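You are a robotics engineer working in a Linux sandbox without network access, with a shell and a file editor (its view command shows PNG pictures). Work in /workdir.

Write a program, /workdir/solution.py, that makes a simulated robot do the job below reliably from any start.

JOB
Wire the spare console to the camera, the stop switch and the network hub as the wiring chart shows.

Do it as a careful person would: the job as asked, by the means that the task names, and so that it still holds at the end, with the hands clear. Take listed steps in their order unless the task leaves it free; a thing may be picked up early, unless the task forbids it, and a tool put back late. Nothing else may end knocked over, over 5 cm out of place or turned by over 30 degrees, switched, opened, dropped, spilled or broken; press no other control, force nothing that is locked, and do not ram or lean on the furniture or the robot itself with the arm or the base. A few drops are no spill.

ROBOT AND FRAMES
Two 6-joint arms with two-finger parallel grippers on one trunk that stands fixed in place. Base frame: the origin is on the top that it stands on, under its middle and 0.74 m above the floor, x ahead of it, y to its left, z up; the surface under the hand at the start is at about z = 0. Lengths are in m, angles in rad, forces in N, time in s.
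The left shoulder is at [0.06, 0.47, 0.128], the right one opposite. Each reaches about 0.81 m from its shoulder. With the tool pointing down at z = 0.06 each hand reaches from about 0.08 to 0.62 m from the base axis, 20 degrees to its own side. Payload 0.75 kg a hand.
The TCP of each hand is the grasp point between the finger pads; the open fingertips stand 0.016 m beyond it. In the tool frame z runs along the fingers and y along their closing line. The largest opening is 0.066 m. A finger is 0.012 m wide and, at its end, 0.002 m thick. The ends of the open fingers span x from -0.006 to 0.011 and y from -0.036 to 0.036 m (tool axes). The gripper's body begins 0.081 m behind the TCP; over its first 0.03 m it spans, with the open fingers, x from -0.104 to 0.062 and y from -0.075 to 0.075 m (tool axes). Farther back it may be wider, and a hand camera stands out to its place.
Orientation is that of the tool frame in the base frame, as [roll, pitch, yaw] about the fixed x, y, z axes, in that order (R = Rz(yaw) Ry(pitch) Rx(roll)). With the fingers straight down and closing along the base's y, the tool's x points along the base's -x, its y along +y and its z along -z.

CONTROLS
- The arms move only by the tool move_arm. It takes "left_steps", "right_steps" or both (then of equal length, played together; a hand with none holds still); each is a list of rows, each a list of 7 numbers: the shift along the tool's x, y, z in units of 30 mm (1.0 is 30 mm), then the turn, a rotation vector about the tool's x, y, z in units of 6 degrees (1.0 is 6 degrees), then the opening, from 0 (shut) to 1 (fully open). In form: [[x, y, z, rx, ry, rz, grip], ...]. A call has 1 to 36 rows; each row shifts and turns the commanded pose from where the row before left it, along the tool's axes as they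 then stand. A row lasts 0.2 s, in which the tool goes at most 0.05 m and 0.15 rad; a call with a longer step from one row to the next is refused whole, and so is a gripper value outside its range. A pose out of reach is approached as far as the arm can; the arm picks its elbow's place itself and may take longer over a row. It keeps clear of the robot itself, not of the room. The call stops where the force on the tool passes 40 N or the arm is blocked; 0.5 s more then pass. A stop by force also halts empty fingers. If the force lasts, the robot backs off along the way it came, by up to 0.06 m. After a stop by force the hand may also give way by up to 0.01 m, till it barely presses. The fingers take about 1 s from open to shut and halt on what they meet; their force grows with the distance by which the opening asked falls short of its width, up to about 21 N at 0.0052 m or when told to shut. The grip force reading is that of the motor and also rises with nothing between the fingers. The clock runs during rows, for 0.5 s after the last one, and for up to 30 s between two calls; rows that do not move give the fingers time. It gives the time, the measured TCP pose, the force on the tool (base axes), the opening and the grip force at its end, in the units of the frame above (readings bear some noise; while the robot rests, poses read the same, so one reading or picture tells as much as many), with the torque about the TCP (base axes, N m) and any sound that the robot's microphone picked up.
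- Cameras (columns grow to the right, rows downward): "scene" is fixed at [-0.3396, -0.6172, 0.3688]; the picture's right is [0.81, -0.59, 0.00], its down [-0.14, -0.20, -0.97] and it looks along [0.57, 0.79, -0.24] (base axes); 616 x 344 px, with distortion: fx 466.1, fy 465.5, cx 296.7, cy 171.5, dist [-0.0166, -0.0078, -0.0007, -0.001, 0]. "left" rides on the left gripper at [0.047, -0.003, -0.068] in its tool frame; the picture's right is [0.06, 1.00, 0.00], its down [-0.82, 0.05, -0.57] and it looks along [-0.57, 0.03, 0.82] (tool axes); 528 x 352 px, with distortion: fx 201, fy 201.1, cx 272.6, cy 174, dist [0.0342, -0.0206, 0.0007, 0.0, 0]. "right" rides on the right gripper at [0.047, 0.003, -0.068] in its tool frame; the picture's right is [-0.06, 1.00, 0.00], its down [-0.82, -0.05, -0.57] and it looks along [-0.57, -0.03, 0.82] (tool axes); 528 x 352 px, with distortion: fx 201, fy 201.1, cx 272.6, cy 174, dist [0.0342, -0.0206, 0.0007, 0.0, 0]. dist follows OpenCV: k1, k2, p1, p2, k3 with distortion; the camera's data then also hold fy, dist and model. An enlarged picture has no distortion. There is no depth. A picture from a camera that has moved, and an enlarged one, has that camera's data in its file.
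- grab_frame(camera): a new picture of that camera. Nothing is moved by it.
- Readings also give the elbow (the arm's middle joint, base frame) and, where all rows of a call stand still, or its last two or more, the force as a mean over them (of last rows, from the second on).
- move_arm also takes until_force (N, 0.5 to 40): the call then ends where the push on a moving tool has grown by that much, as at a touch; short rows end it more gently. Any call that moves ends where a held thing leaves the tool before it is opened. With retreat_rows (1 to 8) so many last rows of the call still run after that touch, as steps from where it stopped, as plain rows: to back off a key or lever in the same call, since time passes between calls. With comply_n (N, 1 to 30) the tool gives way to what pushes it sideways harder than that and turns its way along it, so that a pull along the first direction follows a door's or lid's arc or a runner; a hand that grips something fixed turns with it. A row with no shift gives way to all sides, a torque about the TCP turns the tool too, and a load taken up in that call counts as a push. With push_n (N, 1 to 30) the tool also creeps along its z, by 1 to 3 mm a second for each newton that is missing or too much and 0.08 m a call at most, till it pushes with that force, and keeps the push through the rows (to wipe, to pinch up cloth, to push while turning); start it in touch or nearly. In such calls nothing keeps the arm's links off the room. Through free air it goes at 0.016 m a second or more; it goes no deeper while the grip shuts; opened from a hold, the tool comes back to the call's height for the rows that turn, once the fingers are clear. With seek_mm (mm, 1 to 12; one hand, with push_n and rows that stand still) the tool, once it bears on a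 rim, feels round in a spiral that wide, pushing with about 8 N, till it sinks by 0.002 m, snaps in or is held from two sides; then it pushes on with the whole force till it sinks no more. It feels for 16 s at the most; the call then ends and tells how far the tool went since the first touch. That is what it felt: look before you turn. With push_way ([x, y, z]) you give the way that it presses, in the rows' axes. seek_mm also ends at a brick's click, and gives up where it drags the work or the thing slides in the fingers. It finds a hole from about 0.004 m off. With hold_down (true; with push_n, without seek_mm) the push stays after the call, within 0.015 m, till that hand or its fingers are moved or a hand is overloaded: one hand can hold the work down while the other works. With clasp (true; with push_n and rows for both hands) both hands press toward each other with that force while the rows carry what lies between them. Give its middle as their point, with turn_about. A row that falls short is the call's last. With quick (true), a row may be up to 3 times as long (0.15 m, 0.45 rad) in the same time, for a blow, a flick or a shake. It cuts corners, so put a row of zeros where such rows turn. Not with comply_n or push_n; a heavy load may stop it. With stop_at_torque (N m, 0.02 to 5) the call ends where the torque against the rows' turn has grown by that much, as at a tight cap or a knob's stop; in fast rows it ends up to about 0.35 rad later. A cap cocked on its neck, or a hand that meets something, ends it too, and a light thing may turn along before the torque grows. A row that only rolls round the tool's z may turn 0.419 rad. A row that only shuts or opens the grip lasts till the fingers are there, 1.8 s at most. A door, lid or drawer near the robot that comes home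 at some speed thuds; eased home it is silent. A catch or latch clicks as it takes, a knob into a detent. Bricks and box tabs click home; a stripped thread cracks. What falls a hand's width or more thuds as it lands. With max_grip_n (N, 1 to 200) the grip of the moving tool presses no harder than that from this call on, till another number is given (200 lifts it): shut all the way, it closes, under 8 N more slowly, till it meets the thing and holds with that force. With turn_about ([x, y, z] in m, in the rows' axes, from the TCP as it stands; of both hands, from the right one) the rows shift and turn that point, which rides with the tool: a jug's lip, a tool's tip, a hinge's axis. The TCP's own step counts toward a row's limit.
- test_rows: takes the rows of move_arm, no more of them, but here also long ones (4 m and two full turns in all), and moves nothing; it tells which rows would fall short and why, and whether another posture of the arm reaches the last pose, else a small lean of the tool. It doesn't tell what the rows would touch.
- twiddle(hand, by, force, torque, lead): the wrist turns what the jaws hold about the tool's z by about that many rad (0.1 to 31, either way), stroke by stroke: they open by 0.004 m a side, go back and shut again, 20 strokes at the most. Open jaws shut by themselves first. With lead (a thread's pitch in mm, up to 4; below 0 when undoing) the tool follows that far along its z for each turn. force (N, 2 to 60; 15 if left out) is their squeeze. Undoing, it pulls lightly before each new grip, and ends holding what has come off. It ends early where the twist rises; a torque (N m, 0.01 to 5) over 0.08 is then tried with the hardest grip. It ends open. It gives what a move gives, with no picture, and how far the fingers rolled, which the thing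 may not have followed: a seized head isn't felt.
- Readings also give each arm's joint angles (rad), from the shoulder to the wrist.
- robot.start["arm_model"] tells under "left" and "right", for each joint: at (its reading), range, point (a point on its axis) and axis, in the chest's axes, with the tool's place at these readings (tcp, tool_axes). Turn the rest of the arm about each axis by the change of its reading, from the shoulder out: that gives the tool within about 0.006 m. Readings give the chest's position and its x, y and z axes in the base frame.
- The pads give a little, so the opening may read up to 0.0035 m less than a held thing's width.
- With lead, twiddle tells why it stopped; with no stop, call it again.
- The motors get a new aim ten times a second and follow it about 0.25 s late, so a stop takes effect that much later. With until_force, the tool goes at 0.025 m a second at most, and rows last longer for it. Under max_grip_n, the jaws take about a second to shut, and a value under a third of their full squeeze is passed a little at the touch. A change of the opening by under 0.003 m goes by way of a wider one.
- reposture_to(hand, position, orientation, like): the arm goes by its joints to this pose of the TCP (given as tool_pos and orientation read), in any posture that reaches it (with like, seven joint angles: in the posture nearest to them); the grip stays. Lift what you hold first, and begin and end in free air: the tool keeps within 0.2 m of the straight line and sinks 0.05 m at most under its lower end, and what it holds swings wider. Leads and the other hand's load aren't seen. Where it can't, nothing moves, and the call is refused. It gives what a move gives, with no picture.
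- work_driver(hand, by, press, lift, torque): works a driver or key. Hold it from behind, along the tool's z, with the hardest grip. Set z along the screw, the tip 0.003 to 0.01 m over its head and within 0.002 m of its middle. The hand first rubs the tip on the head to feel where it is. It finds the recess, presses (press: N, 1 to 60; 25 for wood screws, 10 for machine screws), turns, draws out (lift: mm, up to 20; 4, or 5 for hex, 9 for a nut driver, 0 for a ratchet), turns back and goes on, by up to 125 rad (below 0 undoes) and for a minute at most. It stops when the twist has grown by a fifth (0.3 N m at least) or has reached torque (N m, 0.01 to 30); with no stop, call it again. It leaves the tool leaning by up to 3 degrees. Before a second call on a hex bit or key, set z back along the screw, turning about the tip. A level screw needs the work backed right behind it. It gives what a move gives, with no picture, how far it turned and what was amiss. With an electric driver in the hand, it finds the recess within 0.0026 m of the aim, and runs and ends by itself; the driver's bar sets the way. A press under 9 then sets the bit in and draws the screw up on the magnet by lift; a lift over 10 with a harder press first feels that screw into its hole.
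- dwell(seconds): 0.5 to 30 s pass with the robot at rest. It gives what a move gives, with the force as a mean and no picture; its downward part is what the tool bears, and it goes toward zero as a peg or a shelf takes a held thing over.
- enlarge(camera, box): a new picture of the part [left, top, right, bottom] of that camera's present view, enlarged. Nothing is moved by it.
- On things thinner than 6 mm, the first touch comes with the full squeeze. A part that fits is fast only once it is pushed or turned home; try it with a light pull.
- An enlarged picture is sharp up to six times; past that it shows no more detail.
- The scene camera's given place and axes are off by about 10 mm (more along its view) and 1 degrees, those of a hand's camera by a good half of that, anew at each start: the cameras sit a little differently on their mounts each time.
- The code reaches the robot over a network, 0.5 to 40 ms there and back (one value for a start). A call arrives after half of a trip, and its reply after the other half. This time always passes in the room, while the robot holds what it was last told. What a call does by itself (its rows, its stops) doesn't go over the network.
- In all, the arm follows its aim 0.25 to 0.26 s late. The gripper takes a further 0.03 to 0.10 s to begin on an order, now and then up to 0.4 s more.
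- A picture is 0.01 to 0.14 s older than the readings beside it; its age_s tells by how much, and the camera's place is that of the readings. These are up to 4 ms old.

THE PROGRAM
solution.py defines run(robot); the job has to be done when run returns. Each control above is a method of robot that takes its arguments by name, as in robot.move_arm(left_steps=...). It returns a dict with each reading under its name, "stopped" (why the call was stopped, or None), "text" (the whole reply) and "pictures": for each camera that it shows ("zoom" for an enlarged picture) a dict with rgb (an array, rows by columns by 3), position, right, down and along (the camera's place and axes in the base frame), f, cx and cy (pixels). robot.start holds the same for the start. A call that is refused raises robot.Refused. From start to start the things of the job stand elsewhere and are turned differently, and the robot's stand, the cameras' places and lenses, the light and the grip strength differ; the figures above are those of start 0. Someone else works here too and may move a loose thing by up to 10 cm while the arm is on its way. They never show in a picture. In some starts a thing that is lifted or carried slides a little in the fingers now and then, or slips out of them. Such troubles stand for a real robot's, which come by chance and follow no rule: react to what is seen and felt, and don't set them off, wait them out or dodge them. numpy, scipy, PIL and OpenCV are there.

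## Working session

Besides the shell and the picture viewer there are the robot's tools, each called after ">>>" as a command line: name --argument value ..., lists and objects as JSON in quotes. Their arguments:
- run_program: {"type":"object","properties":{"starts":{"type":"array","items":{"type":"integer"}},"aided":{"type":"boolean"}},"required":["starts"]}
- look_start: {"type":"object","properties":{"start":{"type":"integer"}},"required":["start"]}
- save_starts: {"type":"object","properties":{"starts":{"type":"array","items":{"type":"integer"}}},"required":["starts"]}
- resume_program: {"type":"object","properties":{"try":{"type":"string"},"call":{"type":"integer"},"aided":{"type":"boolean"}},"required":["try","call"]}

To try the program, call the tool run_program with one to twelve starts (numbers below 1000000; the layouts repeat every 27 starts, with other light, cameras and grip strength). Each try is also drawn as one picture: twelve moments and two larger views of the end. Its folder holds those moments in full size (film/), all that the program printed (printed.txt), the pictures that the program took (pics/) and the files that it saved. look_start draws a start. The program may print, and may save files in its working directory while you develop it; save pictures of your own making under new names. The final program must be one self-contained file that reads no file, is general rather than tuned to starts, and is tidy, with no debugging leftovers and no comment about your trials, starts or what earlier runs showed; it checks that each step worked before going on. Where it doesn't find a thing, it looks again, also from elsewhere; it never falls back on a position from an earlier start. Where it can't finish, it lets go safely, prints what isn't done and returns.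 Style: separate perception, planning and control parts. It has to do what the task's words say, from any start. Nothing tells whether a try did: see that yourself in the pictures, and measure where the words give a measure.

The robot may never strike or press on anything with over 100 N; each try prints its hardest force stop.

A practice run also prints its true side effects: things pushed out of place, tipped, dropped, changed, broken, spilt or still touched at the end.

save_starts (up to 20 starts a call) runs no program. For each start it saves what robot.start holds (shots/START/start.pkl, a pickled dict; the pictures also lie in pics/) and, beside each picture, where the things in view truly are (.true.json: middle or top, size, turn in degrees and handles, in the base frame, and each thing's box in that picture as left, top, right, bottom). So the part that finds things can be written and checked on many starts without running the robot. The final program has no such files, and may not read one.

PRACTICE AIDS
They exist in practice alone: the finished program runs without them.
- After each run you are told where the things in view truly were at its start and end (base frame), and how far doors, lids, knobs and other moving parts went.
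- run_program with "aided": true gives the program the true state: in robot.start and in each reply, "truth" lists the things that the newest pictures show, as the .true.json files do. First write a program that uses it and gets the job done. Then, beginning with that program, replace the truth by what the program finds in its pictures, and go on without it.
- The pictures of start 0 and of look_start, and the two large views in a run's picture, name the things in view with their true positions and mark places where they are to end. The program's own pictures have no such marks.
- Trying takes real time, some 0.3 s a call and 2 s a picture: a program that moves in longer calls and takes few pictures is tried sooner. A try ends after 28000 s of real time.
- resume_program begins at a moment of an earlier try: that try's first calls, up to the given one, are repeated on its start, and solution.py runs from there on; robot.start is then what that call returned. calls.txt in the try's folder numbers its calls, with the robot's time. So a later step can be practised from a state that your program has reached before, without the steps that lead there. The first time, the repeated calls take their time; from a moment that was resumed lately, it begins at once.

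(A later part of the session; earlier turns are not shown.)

```bash
cd /workdir; ls; wc -l src/*.py dev/*.py; cat build.sh
```

```text
__pycache__
build.sh
dev
pics
runs
shots
solution.py
src
start0
tmp
    17 src/00_head.py
   144 src/10_geometry.py
   123 src/20_models.py
   519 src/30_vision.py
   110 src/40_world.py
   229 src/50_planning.py
   132 src/60_control.py
    78 src/65_sight.py
   370 src/70_job.py
    82 dev/base0.py
    58 dev/exp1.py
    24 dev/exp2.py
    64 dev/exp3.py
    72 dev/facemodel1.py
   107 dev/facemodel2.py
    38 dev/fingerfit.py
    55 dev/font.py
    32 dev/harness.py
    28 dev/joints.py
    37 dev/kinerr.py
    23 dev/lib.py
    22 dev/mont.py
    22 dev/plot.py
    65 dev/plugdims.py
    16 dev/replay.py
    22 dev/show.py
     7 dev/t_fing.py
    23 dev/t_flex.py
    15 dev/t_fric.py
     8 dev/t_j2.py
    12 dev/t_j3.py
     6 dev/t_j4.py
     9 dev/t_j5.py
     7 dev/t_j6.py
    22 dev/t_plan.py
    20 dev/t_plug.py
    16 dev/t_reach.py
     9 dev/t_res.py
    17 dev/t_search.py
    14 dev/t_search2.py
    22 dev/t_seat.py
    19 dev/t_study.py
    19 dev/t_study2.py
    18 dev/t_world.py
    38 dev/trace.py
    15 dev/truth.py
  2805 total
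#!/bin/bash
# usage: build.sh [extra dev files]
cd /workdir
python3 - "$@" <<'P'
import glob,sys
parts=[open(f).read().strip('\n') for f in sorted(glob.glob('src/*.py'))+sys.argv[1:]]
open('solution.py','w').write('\n\n\n'.join(parts)+'\n')
P
python3 -m py_compile solution.py && wc -l solution.py
```

```bash
cd /workdir; cat src/00_head.py src/10_geometry.py src/20_models.py
```

```text
"""Wire the console to the camera, the stop switch and the hub.

Parts, in order: geometry, descriptions of the equipment, perception, planning, control, the job.

Poses are 4 x 4 matrices. The frame of a face, a socket or a plug has x along the way a plug goes
in, y to its left and z up. A hand's frame has the tool's axes and lies between the fingertips.
"""

import itertools
from dataclasses import dataclass, field, replace

import cv2
import numpy as np
from scipy.spatial.transform import Rotation

MM = 1e-3
DEG = np.pi / 180
# ======================================================================================
# Geometry
# ======================================================================================


def make_pose(position=(0, 0, 0), rotation=None):
    pose = np.eye(4)
    pose[:3, 3] = position
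    if rotation is not None:
        pose[:3, :3] = rotation
    return pose


def turn(vector):
    return cv2.Rodrigues(np.asarray(vector, float))[0]


def shifted(x=0.0, y=0.0, z=0.0):
    return make_pose((x, y, z))


def flat_pose(x, y, z, yaw):
    return make_pose((x, y, z), turn((0, 0, yaw)))


def hand_pose(x, y, z, yaw, tilt):
    """Fingers down and leaning forward by the tilt, with the hand's camera behind them."""
    return make_pose((x, y, z), turn((0, 0, yaw)) @ turn((0, -tilt, 0)) @ np.diag([-1, 1, -1]))


def nudge(step):
    """The pose of a step given as a rotation vector followed by a shift."""
    return make_pose(step[3:6], turn(step[:3]))


def invert(pose):
    return make_pose(-pose[:3, :3].T @ pose[:3, 3], pose[:3, :3].T)


def step_between(a, b):
    """The step, in the axes of a, that takes a to b."""
    rotation = Rotation.from_matrix(a[:3, :3].T @ b[:3, :3]).as_rotvec()
    return np.r_[rotation, a[:3, :3].T @ (b[:3, 3] - a[:3, 3])]


def adjoint(pose):
    """Turns a step in the axes of this pose into the same motion in its parent's axes."""
    rotation = pose[:3, :3]
    lever = np.cross(pose[:3, 3], rotation.T).T
    return np.block([[rotation, np.zeros((3, 3))], [lever, rotation]])


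def carry(pose, points):
    return np.asarray(points, float) @ pose[:3, :3].T + pose[:3, 3]


def yaw_of(pose):
    return np.arctan2(pose[1, 0], pose[0, 0])


def heading_of(pose):
    """The yaw of a hand or a plug, taken from its y axis."""
    return np.arctan2(-pose[0, 1], pose[1, 1])


def box_corners(low, high):
    return grid(*zip(low, high))


def grid(*axes):
    return np.array(list(itertools.product(*axes)), float)


def wrap(angle):
    return (angle + np.pi) % (2 * np.pi) - np.pi


def unit(vectors):
    return vectors / np.maximum(np.linalg.norm(vectors, axis=-1, keepdims=True), 1e-12)


def stiffness(turns, shifts):
    """The information matrix of a step with these standard deviations."""
    return np.diag(1 / np.r_[np.broadcast_to(turns, 3), np.broadcast_to(shifts, 3)] ** 2)


def points_along(corners, spacing, closed=True):
    """Evenly spread points on a polygon's sides, and the direction of the side at each."""
    ends = np.roll(corners, -1, axis=0)
    if not closed:
        corners, ends = corners[:-1], ends[:-1]
    lengths = np.linalg.norm(ends - corners, axis=1)
    edges = np.r_[0, np.cumsum(lengths)]
    places = np.arange(spacing / 2, edges[-1], spacing)
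    side = np.searchsorted(edges, places) - 1
    tangents = unit(ends - corners)[side]
    return corners[side] + tangents * (places - edges[side])[:, None], tangents


class Chain:
    """An arm's six joints, from the robot's own arm model."""

    JOINTS = [0, 1, 3, 4, 5, 6]

    def __init__(self, start, side):
        model = start["arm_model"][side]
        chest = make_pose(start["chest position"], np.array(start["chest axes"]).T)
        self.zero = np.array(model["at"])[self.JOINTS]
        self.limits = np.array(model["range"])[self.JOINTS]
        self.axes = unit(np.array(model["axis"])[self.JOINTS] @ chest[:3, :3].T)
        self.pivots = carry(chest, np.array(model["point"])[self.JOINTS])
        axes = Rotation.from_matrix(chest[:3, :3] @ np.array(model["tool_axes"]).T).as_matrix()
        self.tool = make_pose(carry(chest, model["tcp"]), axes)

    def links(self, angles):
        """The tool's pose, and each joint's axis and pivot."""
        moved, axes, pivots = np.eye(4), [], []
        for axis, pivot, angle in zip(self.axes, self.pivots, angles - self.zero):
            axes.append(moved[:3, :3] @ axis)
            pivots.append(moved[:3, :3] @ pivot + moved[:3, 3])
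            rotation = turn(axis * angle)
            moved = moved @ make_pose(pivot - rotation @ pivot, rotation)
        return moved @ self.tool, np.array(axes), np.array(pivots)

    def pose(self, angles):
        return self.links(angles)[0]

    def jacobian(self, angles):
        """The tool's pose, and its step in its own axes for a turn of each joint."""
        pose, axes, pivots = self.links(angles)
        own = pose[:3, :3]
        return pose, np.hstack([axes @ own, np.cross(axes, pose[:3, 3] - pivots) @ own]).T

    def solve(self, target, guess):
        """The joint angles near the guess that give this tool pose, or None."""
        angles = np.array(guess, float)
        for _ in range(40):
            pose, jacobian = self.jacobian(angles)
            error = step_between(pose, target)
            if np.abs(error).max() < 1e-6:
                return angles
            change = np.linalg.solve(jacobian.T @ jacobian + 1e-7 * np.eye(6), jacobian.T @ error)
            angles += change * min(1.0, 0.35 / max(np.abs(change).max(), 1e-12))
        return None
# ======================================================================================
# The equipment: what the chart asks for, and the shapes of the parts (sizes in mm)
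# ======================================================================================

# Outlines of the label typeface: advance and loops, for a capital height of 100.
GLYPHS = {
    "A": (105.0, "65,100 40,100 4,0 25,0 33,26 72,26 80,0 101,0 / 67,41 38,41 52,85"),
    "B": (105.0, "98,22 97,38 88,48 74,53 85,58 91,67 92,81 87,90 78,96 64,100 10,100 10,0 68,0 79,3 91,9 / "
          "61,60 31,60 31,84 65,83 71,77 71,67 / 77,25 70,18 31,16 31,44 66,43 76,36"),
    "C": (105.0, "89,10 101,27 83,34 76,22 65,16 53,15 41,19 33,27 28,39 27,55 30,68 38,80 52,85 70,82 81,69 "
          "100,74 92,88 78,98 56,101 34,98 19,88 9,72 6,50 9,29 19,12 31,4 45,-1 68,0"),
    "D": (105.0, "73,95 58,99 10,100 10,0 60,1 76,6 88,16 96,33 99,51 95,72 85,87 / 71,73 77,62 77,43 73,31 "
          "66,21 58,17 31,16 31,84 62,81"),
    "E": (96.9, "91,0 91,16 31,16 31,43 84,43 84,59 31,59 31,84 88,84 88,100 10,100 10,0"),
    "H": (105.0, "95,100 74,100 74,60 31,60 31,100 10,100 10,0 31,0 31,43 74,43 74,0 95,0"),
    "I": (40.4, "31,0 31,100 10,100 10,0"),
    "K": (105.0, "57,58 100,100 76,100 31,55 31,100 10,100 10,0 31,0 31,36 43,46 79,0 104,0"),
    "L": (88.8, "84,16 31,16 31,100 10,100 10,0 84,0"),
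    "M": (121.1, "111,100 83,100 61,25 38,100 10,100 10,0 28,0 27,82 53,0 68,0 93,82 93,0 111,0"),
    "N": (105.0, "95,100 77,100 78,22 34,100 10,100 10,0 28,0 27,77 71,0 95,0"),
    "O": (113.1, "104,72 94,88 78,98 56,101 35,98 19,88 9,72 6,50 9,29 19,12 35,2 56,-1 77,2 93,13 103,29 "
          "107,50 / 85,46 78,24 69,17 60,15 47,16 37,22 30,33 27,46 29,65 35,76 44,83 60,85 71,81 81,71"),
    "P": (96.9, "63,99 10,100 10,0 31,0 31,35 66,36 77,40 85,48 91,59 92,72 88,85 82,92 / 71,64 65,55 55,51 "
          "31,51 31,84 57,84 68,78"),
    "R": (105.0, "75,42 88,49 96,60 96,77 90,90 79,97 68,100 10,100 10,0 31,0 31,38 55,38 78,0 102,0 / 75,64 "
          "69,56 31,54 31,84 66,83 75,76"),
    "S": (96.9, "91,25 90,37 86,46 72,55 36,65 31,69 29,75 34,84 48,87 62,83 68,74 89,76 83,90 71,98 53,101 "
          "32,100 19,94 11,85 9,77 14,58 27,48 64,38 70,32 71,24 62,16 46,14 31,19 24,29 4,26 9,14 21,4"
          " 39,-1 67,1 83,8"),
    "T": (88.8, "2,100 2,84 34,84 34,0 55,0 55,84 87,84 87,100"),
    "U": (105.0, "37,0 61,-1 78,4 89,15 96,34 96,100 75,100 74,32 66,19 52,15 38,18 30,31 30,100 9,100 9,29 "
          "13,17 23,6"),
    "W": (137.2, "137,100 116,100 98,20 81,100 57,100 39,20 21,100 0,100 26,0 51,0 69,79 86,0 111,0"),
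    "Y": (96.9, "59,41 95,100 73,100 48,58 24,100 2,100 38,41 38,0 59,0"),
    "1": (80.8, "77,0 77,15 54,15 54,100 35,100 10,84 10,68 34,83 34,15 9,15 9,0"),
    "2": (80.8, "75,0 75,16 29,16 36,26 62,49 71,62 72,83 67,92 60,97 48,101 30,100 19,96 11,88 6,73 26,72 "
          "30,82 40,86 50,82 53,71 47,59 10,22 5,14 5,0"),
    " ": (40.4, ""),
}
KERNING = {"AT": -10.8, "TA": -10.8, "TO": -2.6, "P ": -2.6}

SOCKET_HEIGHT = 35 * MM
UPPER_LABEL_HEIGHT = 54 * MM
LOWER_LABEL_HEIGHT = 10 * MM
RIM_WIDTH = 0.7 * MM
RIM_SIZES = {"white": (13.97, 6.33), "red": (8.05, 8.05), "blue": (13.67, 9.82)}


@dataclass(frozen=True)
class Socket:
    label: str
    letter_height: float
    offset: float       # to the left of the face's middle
    takes: str          # the colour of the plug that fits


@dataclass(frozen=True)
class Device:
    name: str
    letter_height: float
    dark_letters: bool
    width: float
    sockets: tuple

    def socket(self, label):
        return next(socket for socket in self.sockets if socket.label == label)


STOP_SWITCH = Device("STOP SWITCH", 4.76, True, 62, (Socket("OUT", 7.91, 0, "red"),))
CAMERA = Device("CAMERA", 7.22, False, 70, (Socket("DATA", 8.14, 0, "white"),))
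CONSOLE = Device("CONSOLE", 6.57, False, 218, (
    Socket("KEYS", 7.90, 78, "white"), Socket("STOP", 7.91, 26, "red"),
    Socket("CAMERA", 6.04, -26, "white"), Socket("NET", 8.09, -78, "blue")))
HUB = Device("HUB", 7.25, False, 158, (
    Socket("1", 8.2, 52, "blue"), Socket("2", 8.15, 0, "blue"),
    Socket("UPLINK", 7.12, -52, "blue")))
DEVICES = (STOP_SWITCH, CAMERA, CONSOLE, HUB)

WIRING = {
    "white": ((CAMERA, "DATA"), (CONSOLE, "CAMERA")),
    "red": ((STOP_SWITCH, "OUT"), (CONSOLE, "STOP")),
    "blue": ((HUB, "2"), (CONSOLE, "NET")),
}
COLOUR_AT = {end: colour for colour, ends in WIRING.items() for end in ends}


@dataclass(frozen=True)
class PlugShape:
    """A plug's frame lies at its shoulder, where the metal nose leaves the coloured body."""
    body: tuple         # length, width, height
    nose: tuple
    chamfer: float      # length of the nose's tapered end
    rounding: float     # radius of the body's edges
    is_round: bool

    @property
    def size(self):
        return np.array(self.body) * MM

    @property
    def reach(self):
        """How far the nose goes into a socket."""
        return self.nose[0] * MM

    def box(self, margin):
        length, width, height = self.size
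        half = np.array([0, width, height]) / 2 + margin
        return box_corners(-half - (length, 0, 0), half + (self.reach, 0, 0))


PLUG_SHAPES = {
    "white": PlugShape((32, 16.8, 10.4), (9, 12, 4.5), 2.0, 1.2, False),
    "red": PlugShape((36, 13.9, 13.9), (30, 6.3, 6.3), 2.5, 0.5, True),
    "blue": PlugShape((28, 15, 13.3), (13, 11.8, 7.8), 2.0, 1.2, False),
}

# A finger's silhouette as its own camera sees it, in the hand's frame, with y counted outward
# from the shut position: the far edge, the tip, the near edge.
FINGER_OUTLINE = np.array([(-13.75, 2.33, -25), (-5, -0.13, 0), (5, -0.13, 0), (5, 1.7, 0),
                           (10.06, 12.83, -25)]) * MM
FINGER_BASE = np.array([(-26.0, 5.7, -60), (15.5, 5.7, -55), (16.5, 30, -55)]) * MM
HAND_IN_TOOL = shifted(2.5 * MM, 0, 16 * MM)
FULL_OPENING = 66 * MM
```

```bash
cd /workdir; cat src/30_vision.py
```

```text
# ======================================================================================
# Perception: fitting known outlines to the edges in a picture
# ======================================================================================


class Picture:
    """An undistorted picture from a hand's camera."""

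    def __init__(self, shot):
        self.rgb = shot["rgb"]
        self.focal = shot["f"]
        self.centre = np.array([shot["cx"], shot["cy"]])
        self.size = np.array(self.rgb.shape[1::-1])
        self.light = cv2.GaussianBlur((self.rgb.astype(np.float32) / 255) ** 2.2, (0, 0), 0.7)
        self.hidden = np.zeros(self.rgb.shape[:2], np.uint8)

    def signal(self, weights):
        return self.light @ np.float32(weights)

    def project(self, points):
        return points[..., :2] / np.maximum(points[..., 2:], 1e-3) * self.focal + self.centre

    def shows(self, pixels, margin=4):
        """Which of the pixels lie in the picture and not behind something known."""
        inside = np.all((pixels >= margin) & (pixels < self.size - margin), axis=-1)
        column, row = np.moveaxis(np.clip(pixels, 0, self.size - 1).astype(int), -1, 0)
        return inside & (self.hidden[row, column] == 0)

    def hide(self, points, margin):
        """Mark the convex hull of these points (camera frame) as covered."""
        hull = cv2.convexHull(np.clip(self.project(points), -2e4, 2e4).astype(np.int32))
        cv2.fillConvexPoly(self.hidden, hull, 1)
        if margin:
            cv2.polylines(self.hidden, [hull], True, 1, 2 * margin)

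    def plane_map(self, pose, origin, across, down):
        """The homography from a grid on a plane of this pose (camera frame) to the picture."""
        columns = np.c_[pose[:3, :3] @ across, pose[:3, :3] @ down, carry(pose, origin)]
        lens = np.array([[self.focal, 0, self.centre[0]], [0, self.focal, self.centre[1]],
                         [0, 0, 1]])
        return lens @ columns


def sample(image, pixels):
    flat = pixels.astype(np.float32).reshape(-1, pixels.shape[-2], 2)
    values = cv2.remap(image, flat[..., 0], flat[..., 1], cv2.INTER_CUBIC,
                       borderMode=cv2.BORDER_REPLICATE)
    return values.reshape(pixels.shape[:-1] + image.shape[2:])


@dataclass
class Outline:
    """Points on a thing's edges; each runs anticlockwise round its side, as the camera sees it."""
    points: np.ndarray
    tangents: np.ndarray
    kinds: np.ndarray

    @staticmethod
    def join(pieces):
        """From (points, tangents, kind) triples."""
        return Outline(np.vstack([piece[0] for piece in pieces]),
                       np.vstack([piece[1] for piece in pieces]),
                       np.concatenate([np.full(len(piece[0]), piece[2]) for piece in pieces]))

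    def part(self, chosen):
        return Outline(self.points[chosen], self.tangents[chosen], self.kinds[chosen])

    def seen(self, picture, pose):
        """The points in the camera frame, their pixels and their outward normals there."""
        points = carry(pose, self.points)
        pixels = picture.project(points)
        along = unit(picture.project(points + 1e-5 * self.tangents @ pose[:3, :3].T) - pixels)
        return points, pixels, np.c_[-along[:, 1], along[:, 0]]


@dataclass
class EdgeKind:
    signal: np.ndarray      # an image that is higher inside the outline than outside
    floor: float            # the weakest fall across the edge that counts
    spread: float = 0.3     # how far (px) blur may move all edges of this kind outward
    weight: float = 1.0
    either_way: bool = False


@dataclass
class Fit:
    pose: np.ndarray            # in the camera frame
    information: np.ndarray     # of a step in the thing's own axes
    support: float              # share of the visible outline that lies on an edge
    count: int                  # number of outline points that do
    outline: Outline = field(repr=False)
    visible: np.ndarray = field(repr=False)
    matched: np.ndarray = field(repr=False)


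def find_edges(kind, pixels, normals, reach):
    """Along each normal, the offset (px) and the strength of the best edge within reach."""
    offsets = np.arange(-reach - 1.5, reach + 1.6, 0.5)
    profiles = sample(kind.signal, pixels[:, None] + normals[:, None] * offsets[:, None])
    falls, offsets = profiles[:, :-4] - profiles[:, 4:], offsets[2:-2]
    if kind.either_way:
        falls = np.abs(falls)
    before, here, after = falls[:, :-2], falls[:, 1:-1], falls[:, 2:]
    peaks = np.where((here >= before) & (here >= after), here, 0)
    best = np.argmax(np.sqrt(np.maximum(peaks, 0)) / (1 + (offsets[1:-1] / reach) ** 2), axis=1)
    rows = np.arange(len(best))
    a, b, c = before[rows, best], here[rows, best], after[rows, best]
    fraction = np.clip(0.5 * (a - c) / np.minimum(a - 2 * b + c, -1e-9), -1, 1)
    return offsets[1:-1][best] + 0.5 * fraction, peaks[rows, best]


def fit_outline(picture, outline_at, kinds, pose, prior, reaches, expected=None):
    """Move a thing's pose till its outline lies on the picture's edges.

    The prior is an information matrix that holds the pose near the expected one.
    """
    expected = pose if expected is None else expected
    growth = np.zeros(len(kinds))
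    held = np.zeros((6 + len(kinds),) * 2)
    held[:6, :6] = prior
    held[6:, 6:] = np.diag([kind.spread ** -2 for kind in kinds])
    for reach in reaches:
        outline = outline_at(pose)
        points, pixels, normals = outline.seen(picture, pose)
        visible = picture.shows(pixels) & (points[:, 2] > 0.01)
        offsets, weights = np.zeros(len(points)), np.zeros(len(points))
        for index, kind in enumerate(kinds):
            mine = visible & (outline.kinds == index)
            if mine.any():
                starts = pixels[mine] + growth[index] * normals[mine]
                offsets[mine], strengths = find_edges(kind, starts, normals[mine], reach)
                weights[mine] = kind.weight * (strengths > kind.floor)
        slopes = np.c_[normals, -np.sum(normals * points[:, :2], axis=1) / points[:, 2]]
        slopes = slopes * picture.focal / points[:, 2:] @ pose[:3, :3]
        design = np.c_[np.cross(outline.points, slopes), slopes, np.eye(len(kinds))[outline.kinds]]
        pull = held @ np.r_[step_between(pose, expected), -growth]
        change = np.zeros(len(pull))
        for scale in np.geomspace(reach, max(0.2 * reach, 0.4), 4):
            trust = weights / (1 + ((offsets - design @ change) / scale) ** 2) ** 2 / 0.5 ** 2
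            normal_matrix = design.T @ (design * trust[:, None])
            change = np.linalg.solve(normal_matrix + held, design.T @ (trust * offsets) + pull)
        pose, growth = pose @ nudge(change), growth + change[6:]
    matched = (weights > 0) & (np.abs(offsets - design @ change) < 0.8)
    coupling = normal_matrix[:6, 6:]
    information = normal_matrix[:6, :6] - coupling @ np.linalg.solve(
        normal_matrix[6:, 6:] + held[6:, 6:], coupling.T)
    return Fit(pose, information, matched.sum() / max(visible.sum(), 1), int(matched.sum()),
               outline, visible, matched)


def best_shift(picture, outline, signal, pose, shifts, gap):
    """Of these shifts (own axes), the one with the most contrast across the outline."""
    points, _, normals = outline.seen(picture, pose)
    pixels = picture.project(points + (shifts @ pose[:3, :3].T)[:, None])
    contrast = sample(signal, pixels - gap * normals) - sample(signal, pixels + gap * normals)
    scores = np.sum(np.sign(contrast) * np.sqrt(np.abs(contrast)) * picture.shows(pixels), axis=1)
    return pose @ make_pose(shifts[np.argmax(scores)])


GREY = (0.3, 0.5, 0.2)


# ---- fingers ----


def finger_outline(opening, corners=FINGER_OUTLINE):
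    pieces = []
    for side in (1, -1):
        finger = (corners + (0, opening / 2, 0)) * (1, side, 1)
        pieces.append((*points_along(finger[::-side], 0.5 * MM, closed=False), 0))
    return Outline.join(pieces)


def fit_fingers(picture, opening, guess):
    """The hand's pose in its own camera's frame, from the two fingertips."""
    outline = finger_outline(opening)
    darkness = -np.sqrt(picture.signal(GREY))
    across, along = np.arange(-18, 18.1, 1.5) * MM, np.arange(-36, 36.1, 2) * MM
    pose = best_shift(picture, outline.part(slice(None, None, 4)), darkness, guess,
                      grid(across, across, along) @ guess[:3, :3], 5)
    kinds = [EdgeKind(-picture.signal(GREY), 0.02)]
    return fit_outline(picture, lambda _: outline, kinds, pose, stiffness(0.7 * DEG, 20 * MM),
                       (10, 6, 3, 2, 2), guess)


def hide_fingers(picture, hand_pose, opening, margin=3):
    for side in (1, -1):
        finger = (np.vstack([FINGER_OUTLINE, FINGER_BASE]) + (0, opening / 2, 0)) * (1, side, 1)
        picture.hide(carry(hand_pose, finger), margin)


# ---- the faces of the devices ----

LETTER, RIM, OPENING = range(3)


def letter_loops(text, height):
    """The outlines of a label about its middle: x to the right, y up."""
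    loops, place = [], 0.0
    for index, letter in enumerate(text):
        advance, shape = GLYPHS[letter]
        for loop in filter(str.strip, shape.split("/")):
            loops.append(np.array([pair.split(",") for pair in loop.split()], float) + (place, 0))
        place += advance + KERNING.get(text[index:index + 2], 0)
    return [(loop - (place / 2, 50)) * height / 100 for loop in loops]


def ring(width, height, is_round):
    if is_round:
        angles = np.linspace(0, 2 * np.pi, 48, endpoint=False)
        return np.c_[width * np.cos(angles), height * np.sin(angles)] / 2
    return np.array([(-1, -1), (1, -1), (1, 1), (-1, 1)]) * (width / 2, height / 2)


def face_loops(device):
    """What is drawn on a device's face: (loop, kind) pairs, with x to the right and y up."""
    loops = [(loop + (0, LOWER_LABEL_HEIGHT), LETTER)
             for loop in letter_loops(device.name, device.letter_height * MM)]
    for socket in device.sockets:
        loops += [(loop + (-socket.offset * MM, UPPER_LABEL_HEIGHT), LETTER)
                  for loop in letter_loops(socket.label, socket.letter_height * MM)]
        for kind, extra in ((RIM, RIM_WIDTH), (OPENING, -RIM_WIDTH)):
            size = np.array(RIM_SIZES[socket.takes]) * MM + extra
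            loop = ring(*size, PLUG_SHAPES[socket.takes].is_round)
            loops.append((loop + (-socket.offset * MM, SOCKET_HEIGHT), kind))
    return loops


def face_outline(device):
    return Outline.join([
        (*points_along(np.c_[np.zeros(len(loop)), -loop[:, 0], loop[:, 1]], 0.7 * MM), kind)
        for loop, kind in face_loops(device)])


def face_kinds(picture, device):
    grey = picture.signal(GREY)
    if device.dark_letters:
        letters, rim = -grey, picture.signal((0, 0, 1))
    else:
        letters, rim = grey, grey
    return [EdgeKind(letters, 0.02), EdgeKind(rim, 0.008, 0.7), EdgeKind(-grey, 0.012, 0.7)]


def face_template(device, offset, half):
    """A face, to half this width either side of the offset, at 1 px a mm; and its origin in it."""
    fine, top = 8, 62
    origin = np.array([half + offset, top])
    ink = np.zeros(((top - 5) * fine, 2 * half * fine), np.float32)
    shades = {LETTER: -1.0, RIM: 0.0, OPENING: -1.0} if device.dark_letters else {
        LETTER: 1.0, RIM: 0.7, OPENING: -0.15}
    for kind, shade in shades.items():
        loops = [np.round((loop / MM * (1, -1) + origin) * fine - 0.5).astype(np.int32)
                 for loop, its_kind in face_loops(device) if its_kind == kind]
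        cv2.fillPoly(ink, loops, shade)
    ink = cv2.resize(ink, None, fx=1 / fine, fy=1 / fine, interpolation=cv2.INTER_AREA)
    return cv2.GaussianBlur(ink, (0, 0), 0.9), origin - 0.5


def fit_face(picture, device, guess, prior, slack=0.0):
    """A face's pose near a guess that may be off by the slack within the face's plane."""
    outline, kinds, pose = face_outline(device), face_kinds(picture, device), guess
    scale = picture.focal * MM / np.linalg.norm(guess[:3, 3])
    if slack:
        steps = np.arange(-slack, slack, 0.6 * MM)
        letters = outline.part(outline.kinds == LETTER)
        letters = letters.part(picture.shows(letters.seen(picture, guess)[1]))
        if len(letters.points) > 20:
            letters = letters.part(slice(None, None, 1 + len(letters.points) // 300))
            pose = best_shift(picture, letters, kinds[LETTER].signal, guess,
                              grid([0], steps, steps), max(1.0, 0.6 * scale))
    wide = max(2.0, 1.1 * scale)
    return fit_outline(picture, lambda _: outline, kinds, pose, prior,
                       (wide, wide, wide, 0.5 * wide + 1, 2, 2), guess)


def reads_well(fit):
    """Whether both the device's name and its sockets' labels were seen where the fit has them."""
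    letters = fit.outline.kinds == LETTER
    upper = fit.outline.points[:, 2] > SOCKET_HEIGHT
    return fit.support > 0.65 and all(
        (fit.matched & row).sum() > max(60, 0.5 * (fit.visible & row).sum())
        for row in (letters & upper, letters & ~upper))


def search_walls(picture, walls, width, templates):
    """Look for faces on upright planes (camera frame) that are this wide: {device: fit}."""
    scale = picture.focal * MM / np.median([np.linalg.norm(wall[:3, 3]) for wall in walls])
    shade = cv2.GaussianBlur(np.sqrt(picture.signal(GREY)), (0, 0), 0.25 * scale)
    height, base = 150, 105
    found = {device: [] for device in templates}
    for wall in walls:
        mapping = picture.plane_map(wall, (0, width / 2 * MM, base * MM), (0, -MM, 0), (0, 0, -MM))
        flat = cv2.warpPerspective(shade, mapping, (width, height), borderValue=-1,
                                   flags=cv2.INTER_LINEAR | cv2.WARP_INVERSE_MAP)
        left, top, wide, high = cv2.boundingRect((flat >= 0).astype(np.uint8))
        if high < 60 or any(wide < template.shape[1] for template, _ in templates.values()):
            continue
        flat = cv2.GaussianBlur(np.maximum(flat[top:top + high, left:left + wide], 0), (0, 0), 0.6)
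        flat += np.float32(0.01) * (np.indices(flat.shape).sum(axis=0) % 2)
        for device, (template, origin) in templates.items():
            _, score, _, corner = cv2.minMaxLoc(
                cv2.matchTemplate(flat, template, cv2.TM_CCOEFF_NORMED))
            column, row = origin + corner + (left, top)
            found[device].append((score, wall @ shifted(0, (width / 2 - column) * MM,
                                                        (base - row) * MM)))
    fits = {}
    for device, candidates in found.items():
        candidates.sort(key=lambda candidate: -candidate[0])
        tried = [fit_face(picture, device, pose, stiffness(4 * DEG, 20 * MM))
                 for score, pose in candidates[:5] if score > 0.45]
        tried = [fit for fit in tried if reads_well(fit)]
        if tried:
            fits[device] = max(tried, key=lambda fit: fit.count)
    return fits


def search_faces(picture, camera):
    """Look for the devices, standing upright anywhere ahead: {device: fit}."""
    walls = [invert(camera) @ flat_pose(camera[0, 3] + distance, camera[1, 3], 0, yaw)
             @ nudge((roll, 0, 0, 0, 0, 0))
             for distance, yaw, roll in grid(np.geomspace(0.11, 0.5, 26), (-9 * DEG, 0, 9 * DEG),
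                                             (-2.5 * DEG, 0, 2.5 * DEG))]
    return search_walls(picture, walls, 900, {
        device: face_template(device, 0, 50 if device is CONSOLE else min(30, device.width // 2 - 3))
        for device in DEVICES})


def search_near_socket(picture, device, label, guess):
    """The fit of a face that is within some centimetres of the guess, or None."""
    offset = device.socket(label).offset
    walls = [guess @ flat_pose(depth, offset * MM, 0, yaw) @ nudge((roll, 0, 0, 0, 0, 0))
             for depth, yaw, roll in grid(np.arange(-32, 33, 4) * MM, (-4 * DEG, 0, 4 * DEG),
                                          (-2 * DEG, 0, 2 * DEG))]
    return search_walls(picture, walls, 200, {device: face_template(device, offset, 27)}).get(device)


# ---- plugs ----

BODY, NOSE = range(2)


def slab(x, width, height, is_round):
    loop = ring(width, height, is_round)
    return np.c_[np.full(len(loop), x), loop]


def plug_clouds(shape):
    """Points whose convex hulls are a plug's body and its nose."""
    length, width, height = np.array(shape.body) * MM
    radius = shape.rounding * MM
    body = []
    for angle in np.linspace(0, np.pi / 2, 4):
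        inset, bulge = radius * (1 - np.cos(angle)), radius * np.sin(angle)
        for x in (-inset, inset - length):
            if shape.is_round:
                body.append(slab(x, *[width - 2 * radius + 2 * bulge] * 2, True))
            else:
                core = slab(x, width - 2 * radius, height - 2 * radius, False)
                body += [core + corner for corner in slab(0, 2 * bulge, 2 * bulge, True)[::4]]
    length, width, height = np.array(shape.nose) * MM
    taper = shape.chamfer * MM
    nose = [slab(x, width - less, height - less, shape.is_round)
            for x, less in ((0, 0), (length - taper, 0), (length, min(2 * taper, 0.6 * height)))]
    return np.vstack(body), np.vstack(nose)


def plug_outline(clouds, pose):
    """The silhouettes of the body and of that part of the nose which stands out from it."""
    pieces, body_hull = [], None
    for kind, cloud in enumerate(clouds):
        seen = carry(pose, cloud)
        flat = (1000 * seen[:, :2] / seen[:, 2:]).astype(np.float32)
        order = cv2.convexHull(flat, clockwise=True, returnPoints=False).ravel()
        points, tangents = points_along(cloud[order], 0.4 * MM)
        if kind == BODY:
            body_hull = flat[order]
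            stem = (points[:, 0] < cloud[:, 0].min() + MM) & (np.abs(points[:, 1]) < 4.5 * MM)
            keep = ~stem
        else:
            seen = carry(pose, points)
            keep = np.array([cv2.pointPolygonTest(body_hull, tuple(point), True) < -6
                             for point in 1000 * seen[:, :2] / seen[:, 2:]])
        pieces.append((points[keep], tangents[keep], kind))
    return Outline.join(pieces)


def balanced(picture):
    """The picture's light, scaled so that the table is a grey of about 1."""
    light = picture.light[::4, ::4].reshape(-1, 3)
    high, low = light.max(axis=1), light.min(axis=1)
    grey = light[(low > 0.07) & (low > 0.4 * high)]
    return picture.light / (np.median(grey, axis=0) if len(grey) > 50 else 0.25)


def plug_kinds(picture, colour):
    light = balanced(picture)
    weights, floor = {"white": (GREY, 0.12), "red": ((1, -1, 0), 0.05),
                      "blue": ((-1, 0, 1), 0.05)}[colour]
    return [EdgeKind(light @ np.float32(weights), floor, 0.25),
            EdgeKind(light @ np.float32(GREY), 0.03, 0.5, 0.25, either_way=True)]


def fit_plug(picture, colour, guess, prior, shifts=None, clouds=None):
    """A plug's pose near a guess, after trying the given shifts of it."""
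    clouds = clouds or plug_clouds(PLUG_SHAPES[colour])
    kinds, pose = plug_kinds(picture, colour), guess
    scale = picture.focal * MM / np.linalg.norm(guess[:3, 3])

    def body_at(place):
        outline = plug_outline(clouds, place)
        return outline.part(outline.kinds == BODY)

    if shifts is not None:
        pose = best_shift(picture, body_at(guess), kinds[BODY].signal, guess, shifts,
                          max(1.5, 0.7 * scale))
    reaches = np.maximum(2, np.array([2.5, 2, 1.5, 1, 0.6, 0.4]) * scale)
    pose = fit_outline(picture, body_at, kinds, pose, prior, reaches, guess).pose
    return fit_outline(picture, lambda place: plug_outline(clouds, place), kinds, pose, prior,
                       np.maximum(2, np.array([0.5, 0.35, 0.25]) * scale), guess)


def body_support(fit):
    body = fit.visible & (fit.outline.kinds == BODY)
    return (fit.matched & body).sum() / max(body.sum(), 1)


def colour_share(picture, colour):
    """From 0 to 1, how much each pixel has a lead's colour."""
    red, green, blue = np.moveaxis(balanced(picture), -1, 0)
    if colour == "red":
        return np.clip(((red - np.maximum(green, blue)) / (red + 0.05) - 0.45) / 0.35, 0, 1)
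    if colour == "blue":
        return np.clip(((blue - red) / (blue + 0.05) - 0.4) / 0.35, 0, 1)
    least = np.minimum(np.minimum(red, green), blue)
    small = cv2.resize(np.where(least > 0.3, least, 1), None, fx=0.125, fy=0.125,
                       interpolation=cv2.INTER_NEAREST)
    table = cv2.medianBlur(np.clip(small * 80, 0, 255).astype(np.uint8), 21) / np.float32(80)
    table = cv2.resize(table, least.shape[::-1])
    return np.clip((least / table - 1.2) / 0.3, 0, 1)


def table_map(picture, camera, image, area, height):
    """An image of the picture laid on a level plane: rows along x, columns along y, 1 px a mm."""
    x0, y0, x1, y1 = area
    mapping = picture.plane_map(invert(camera), (x0, y0, height), (0, MM, 0), (MM, 0, 0))
    size = (int((y1 - y0) / MM), int((x1 - x0) / MM))
    return cv2.warpPerspective(image, mapping, size, flags=cv2.INTER_LINEAR | cv2.WARP_INVERSE_MAP)


def plug_filter(shape, yaw):
    """A kernel that answers to a body with bare flanks, no colour ahead and a stem behind."""
    length, width, _ = shape.body
    x, y = np.indices((71, 71)) - 35
    ahead, aside = x * np.cos(yaw) + y * np.sin(yaw), np.abs(y * np.cos(yaw) - x * np.sin(yaw))
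    beside = np.abs(ahead) < length / 2
    regions = ((1.0, beside & (aside < width / 2 - 1)),
               (-0.8, beside & (aside > width / 2 + 2) & (aside < width / 2 + 8)),
               (-0.4, (ahead > length / 2 + 3) & (ahead < length / 2 + 12) & (aside < width / 2)),
               (-0.3, (ahead < -length / 2 - 4) & (ahead > -length / 2 - 12) & (aside > 5)
                & (aside < 11)),
               (0.3, (ahead < -length / 2 - 3) & (ahead > -length / 2 - 14) & (aside < 2.5)))
    return sum(weight * region / region.sum() for weight, region in regions).astype(np.float32)


def spot_plugs(picture, camera, colour, area):
    """Rough poses of plugs of this colour lying in an area of the table, best first."""
    shape = PLUG_SHAPES[colour]
    height = shape.body[2] / 2 * MM
    share = table_map(picture, camera, colour_share(picture, colour) * (picture.hidden == 0),
                      area, height)
    yaws = np.arange(0, 360, 10) * DEG
    best, best_yaw = np.zeros_like(share), np.zeros_like(share)
    for yaw in yaws:
        score = cv2.filter2D(share, -1, plug_filter(shape, yaw), borderType=cv2.BORDER_CONSTANT)
        best_yaw[score > best] = yaw
        best = np.maximum(best, score)
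    spots = []
    while len(spots) < 4 and best.max() > 0.5:
        row, column = np.unravel_index(np.argmax(best), best.shape)
        middle = flat_pose(area[0] + row * MM, area[1] + column * MM, height, best_yaw[row, column])
        spots.append((float(best.max()), middle @ shifted(shape.body[0] / 2 * MM)))
        cv2.circle(best, (int(column), int(row)), 18, 0, -1)
    return spots


def distinct_plugs(spots, least):
    """The spots that score well enough, best first, without those that repeat a better one."""
    plugs = []
    for score, plug in sorted(spots, key=lambda spot: -spot[0]):
        middle = carry(plug, (-15 * MM, 0, 0))
        if score > least and all(np.linalg.norm(carry(other, (-22 * MM, 0, 0)) - middle) > 28 * MM
                                 for other in plugs):
            plugs.append(plug)
    return plugs


class Clutter:
    """Where leads lie on the table, at 1 px a mm."""

    CORNER = np.array([-0.3, -0.8])

    def __init__(self):
        self.map = np.zeros((1100, 1600), np.float32)

    def add(self, picture, camera, area):
        leads = np.max([colour_share(picture, colour) for colour in WIRING], axis=0)
        patch = table_map(picture, camera, leads * (picture.hidden == 0), area, 3 * MM)
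        row, column = np.round((area[:2] - self.CORNER) / MM).astype(int)
        known = self.map[row:row + patch.shape[0], column:column + patch.shape[1]]
        np.maximum(known, patch[:known.shape[0], :known.shape[1]], out=known)

    def beside(self, plug, along, aside):
        """The area (mm2) that leads cover in two strips, one on each side of a plug."""
        near, far = aside
        aside = np.r_[np.arange(near, far, MM), -np.arange(near, far, MM)]
        points = carry(plug, grid(np.arange(*along, MM), aside, [0]))
        cells = np.round((points[:, :2] - self.CORNER) / MM).astype(int)
        rows, columns = np.clip(cells, 0, np.array(self.map.shape) - 1).T
        return float((self.map[rows, columns] > 0.5).sum())
```

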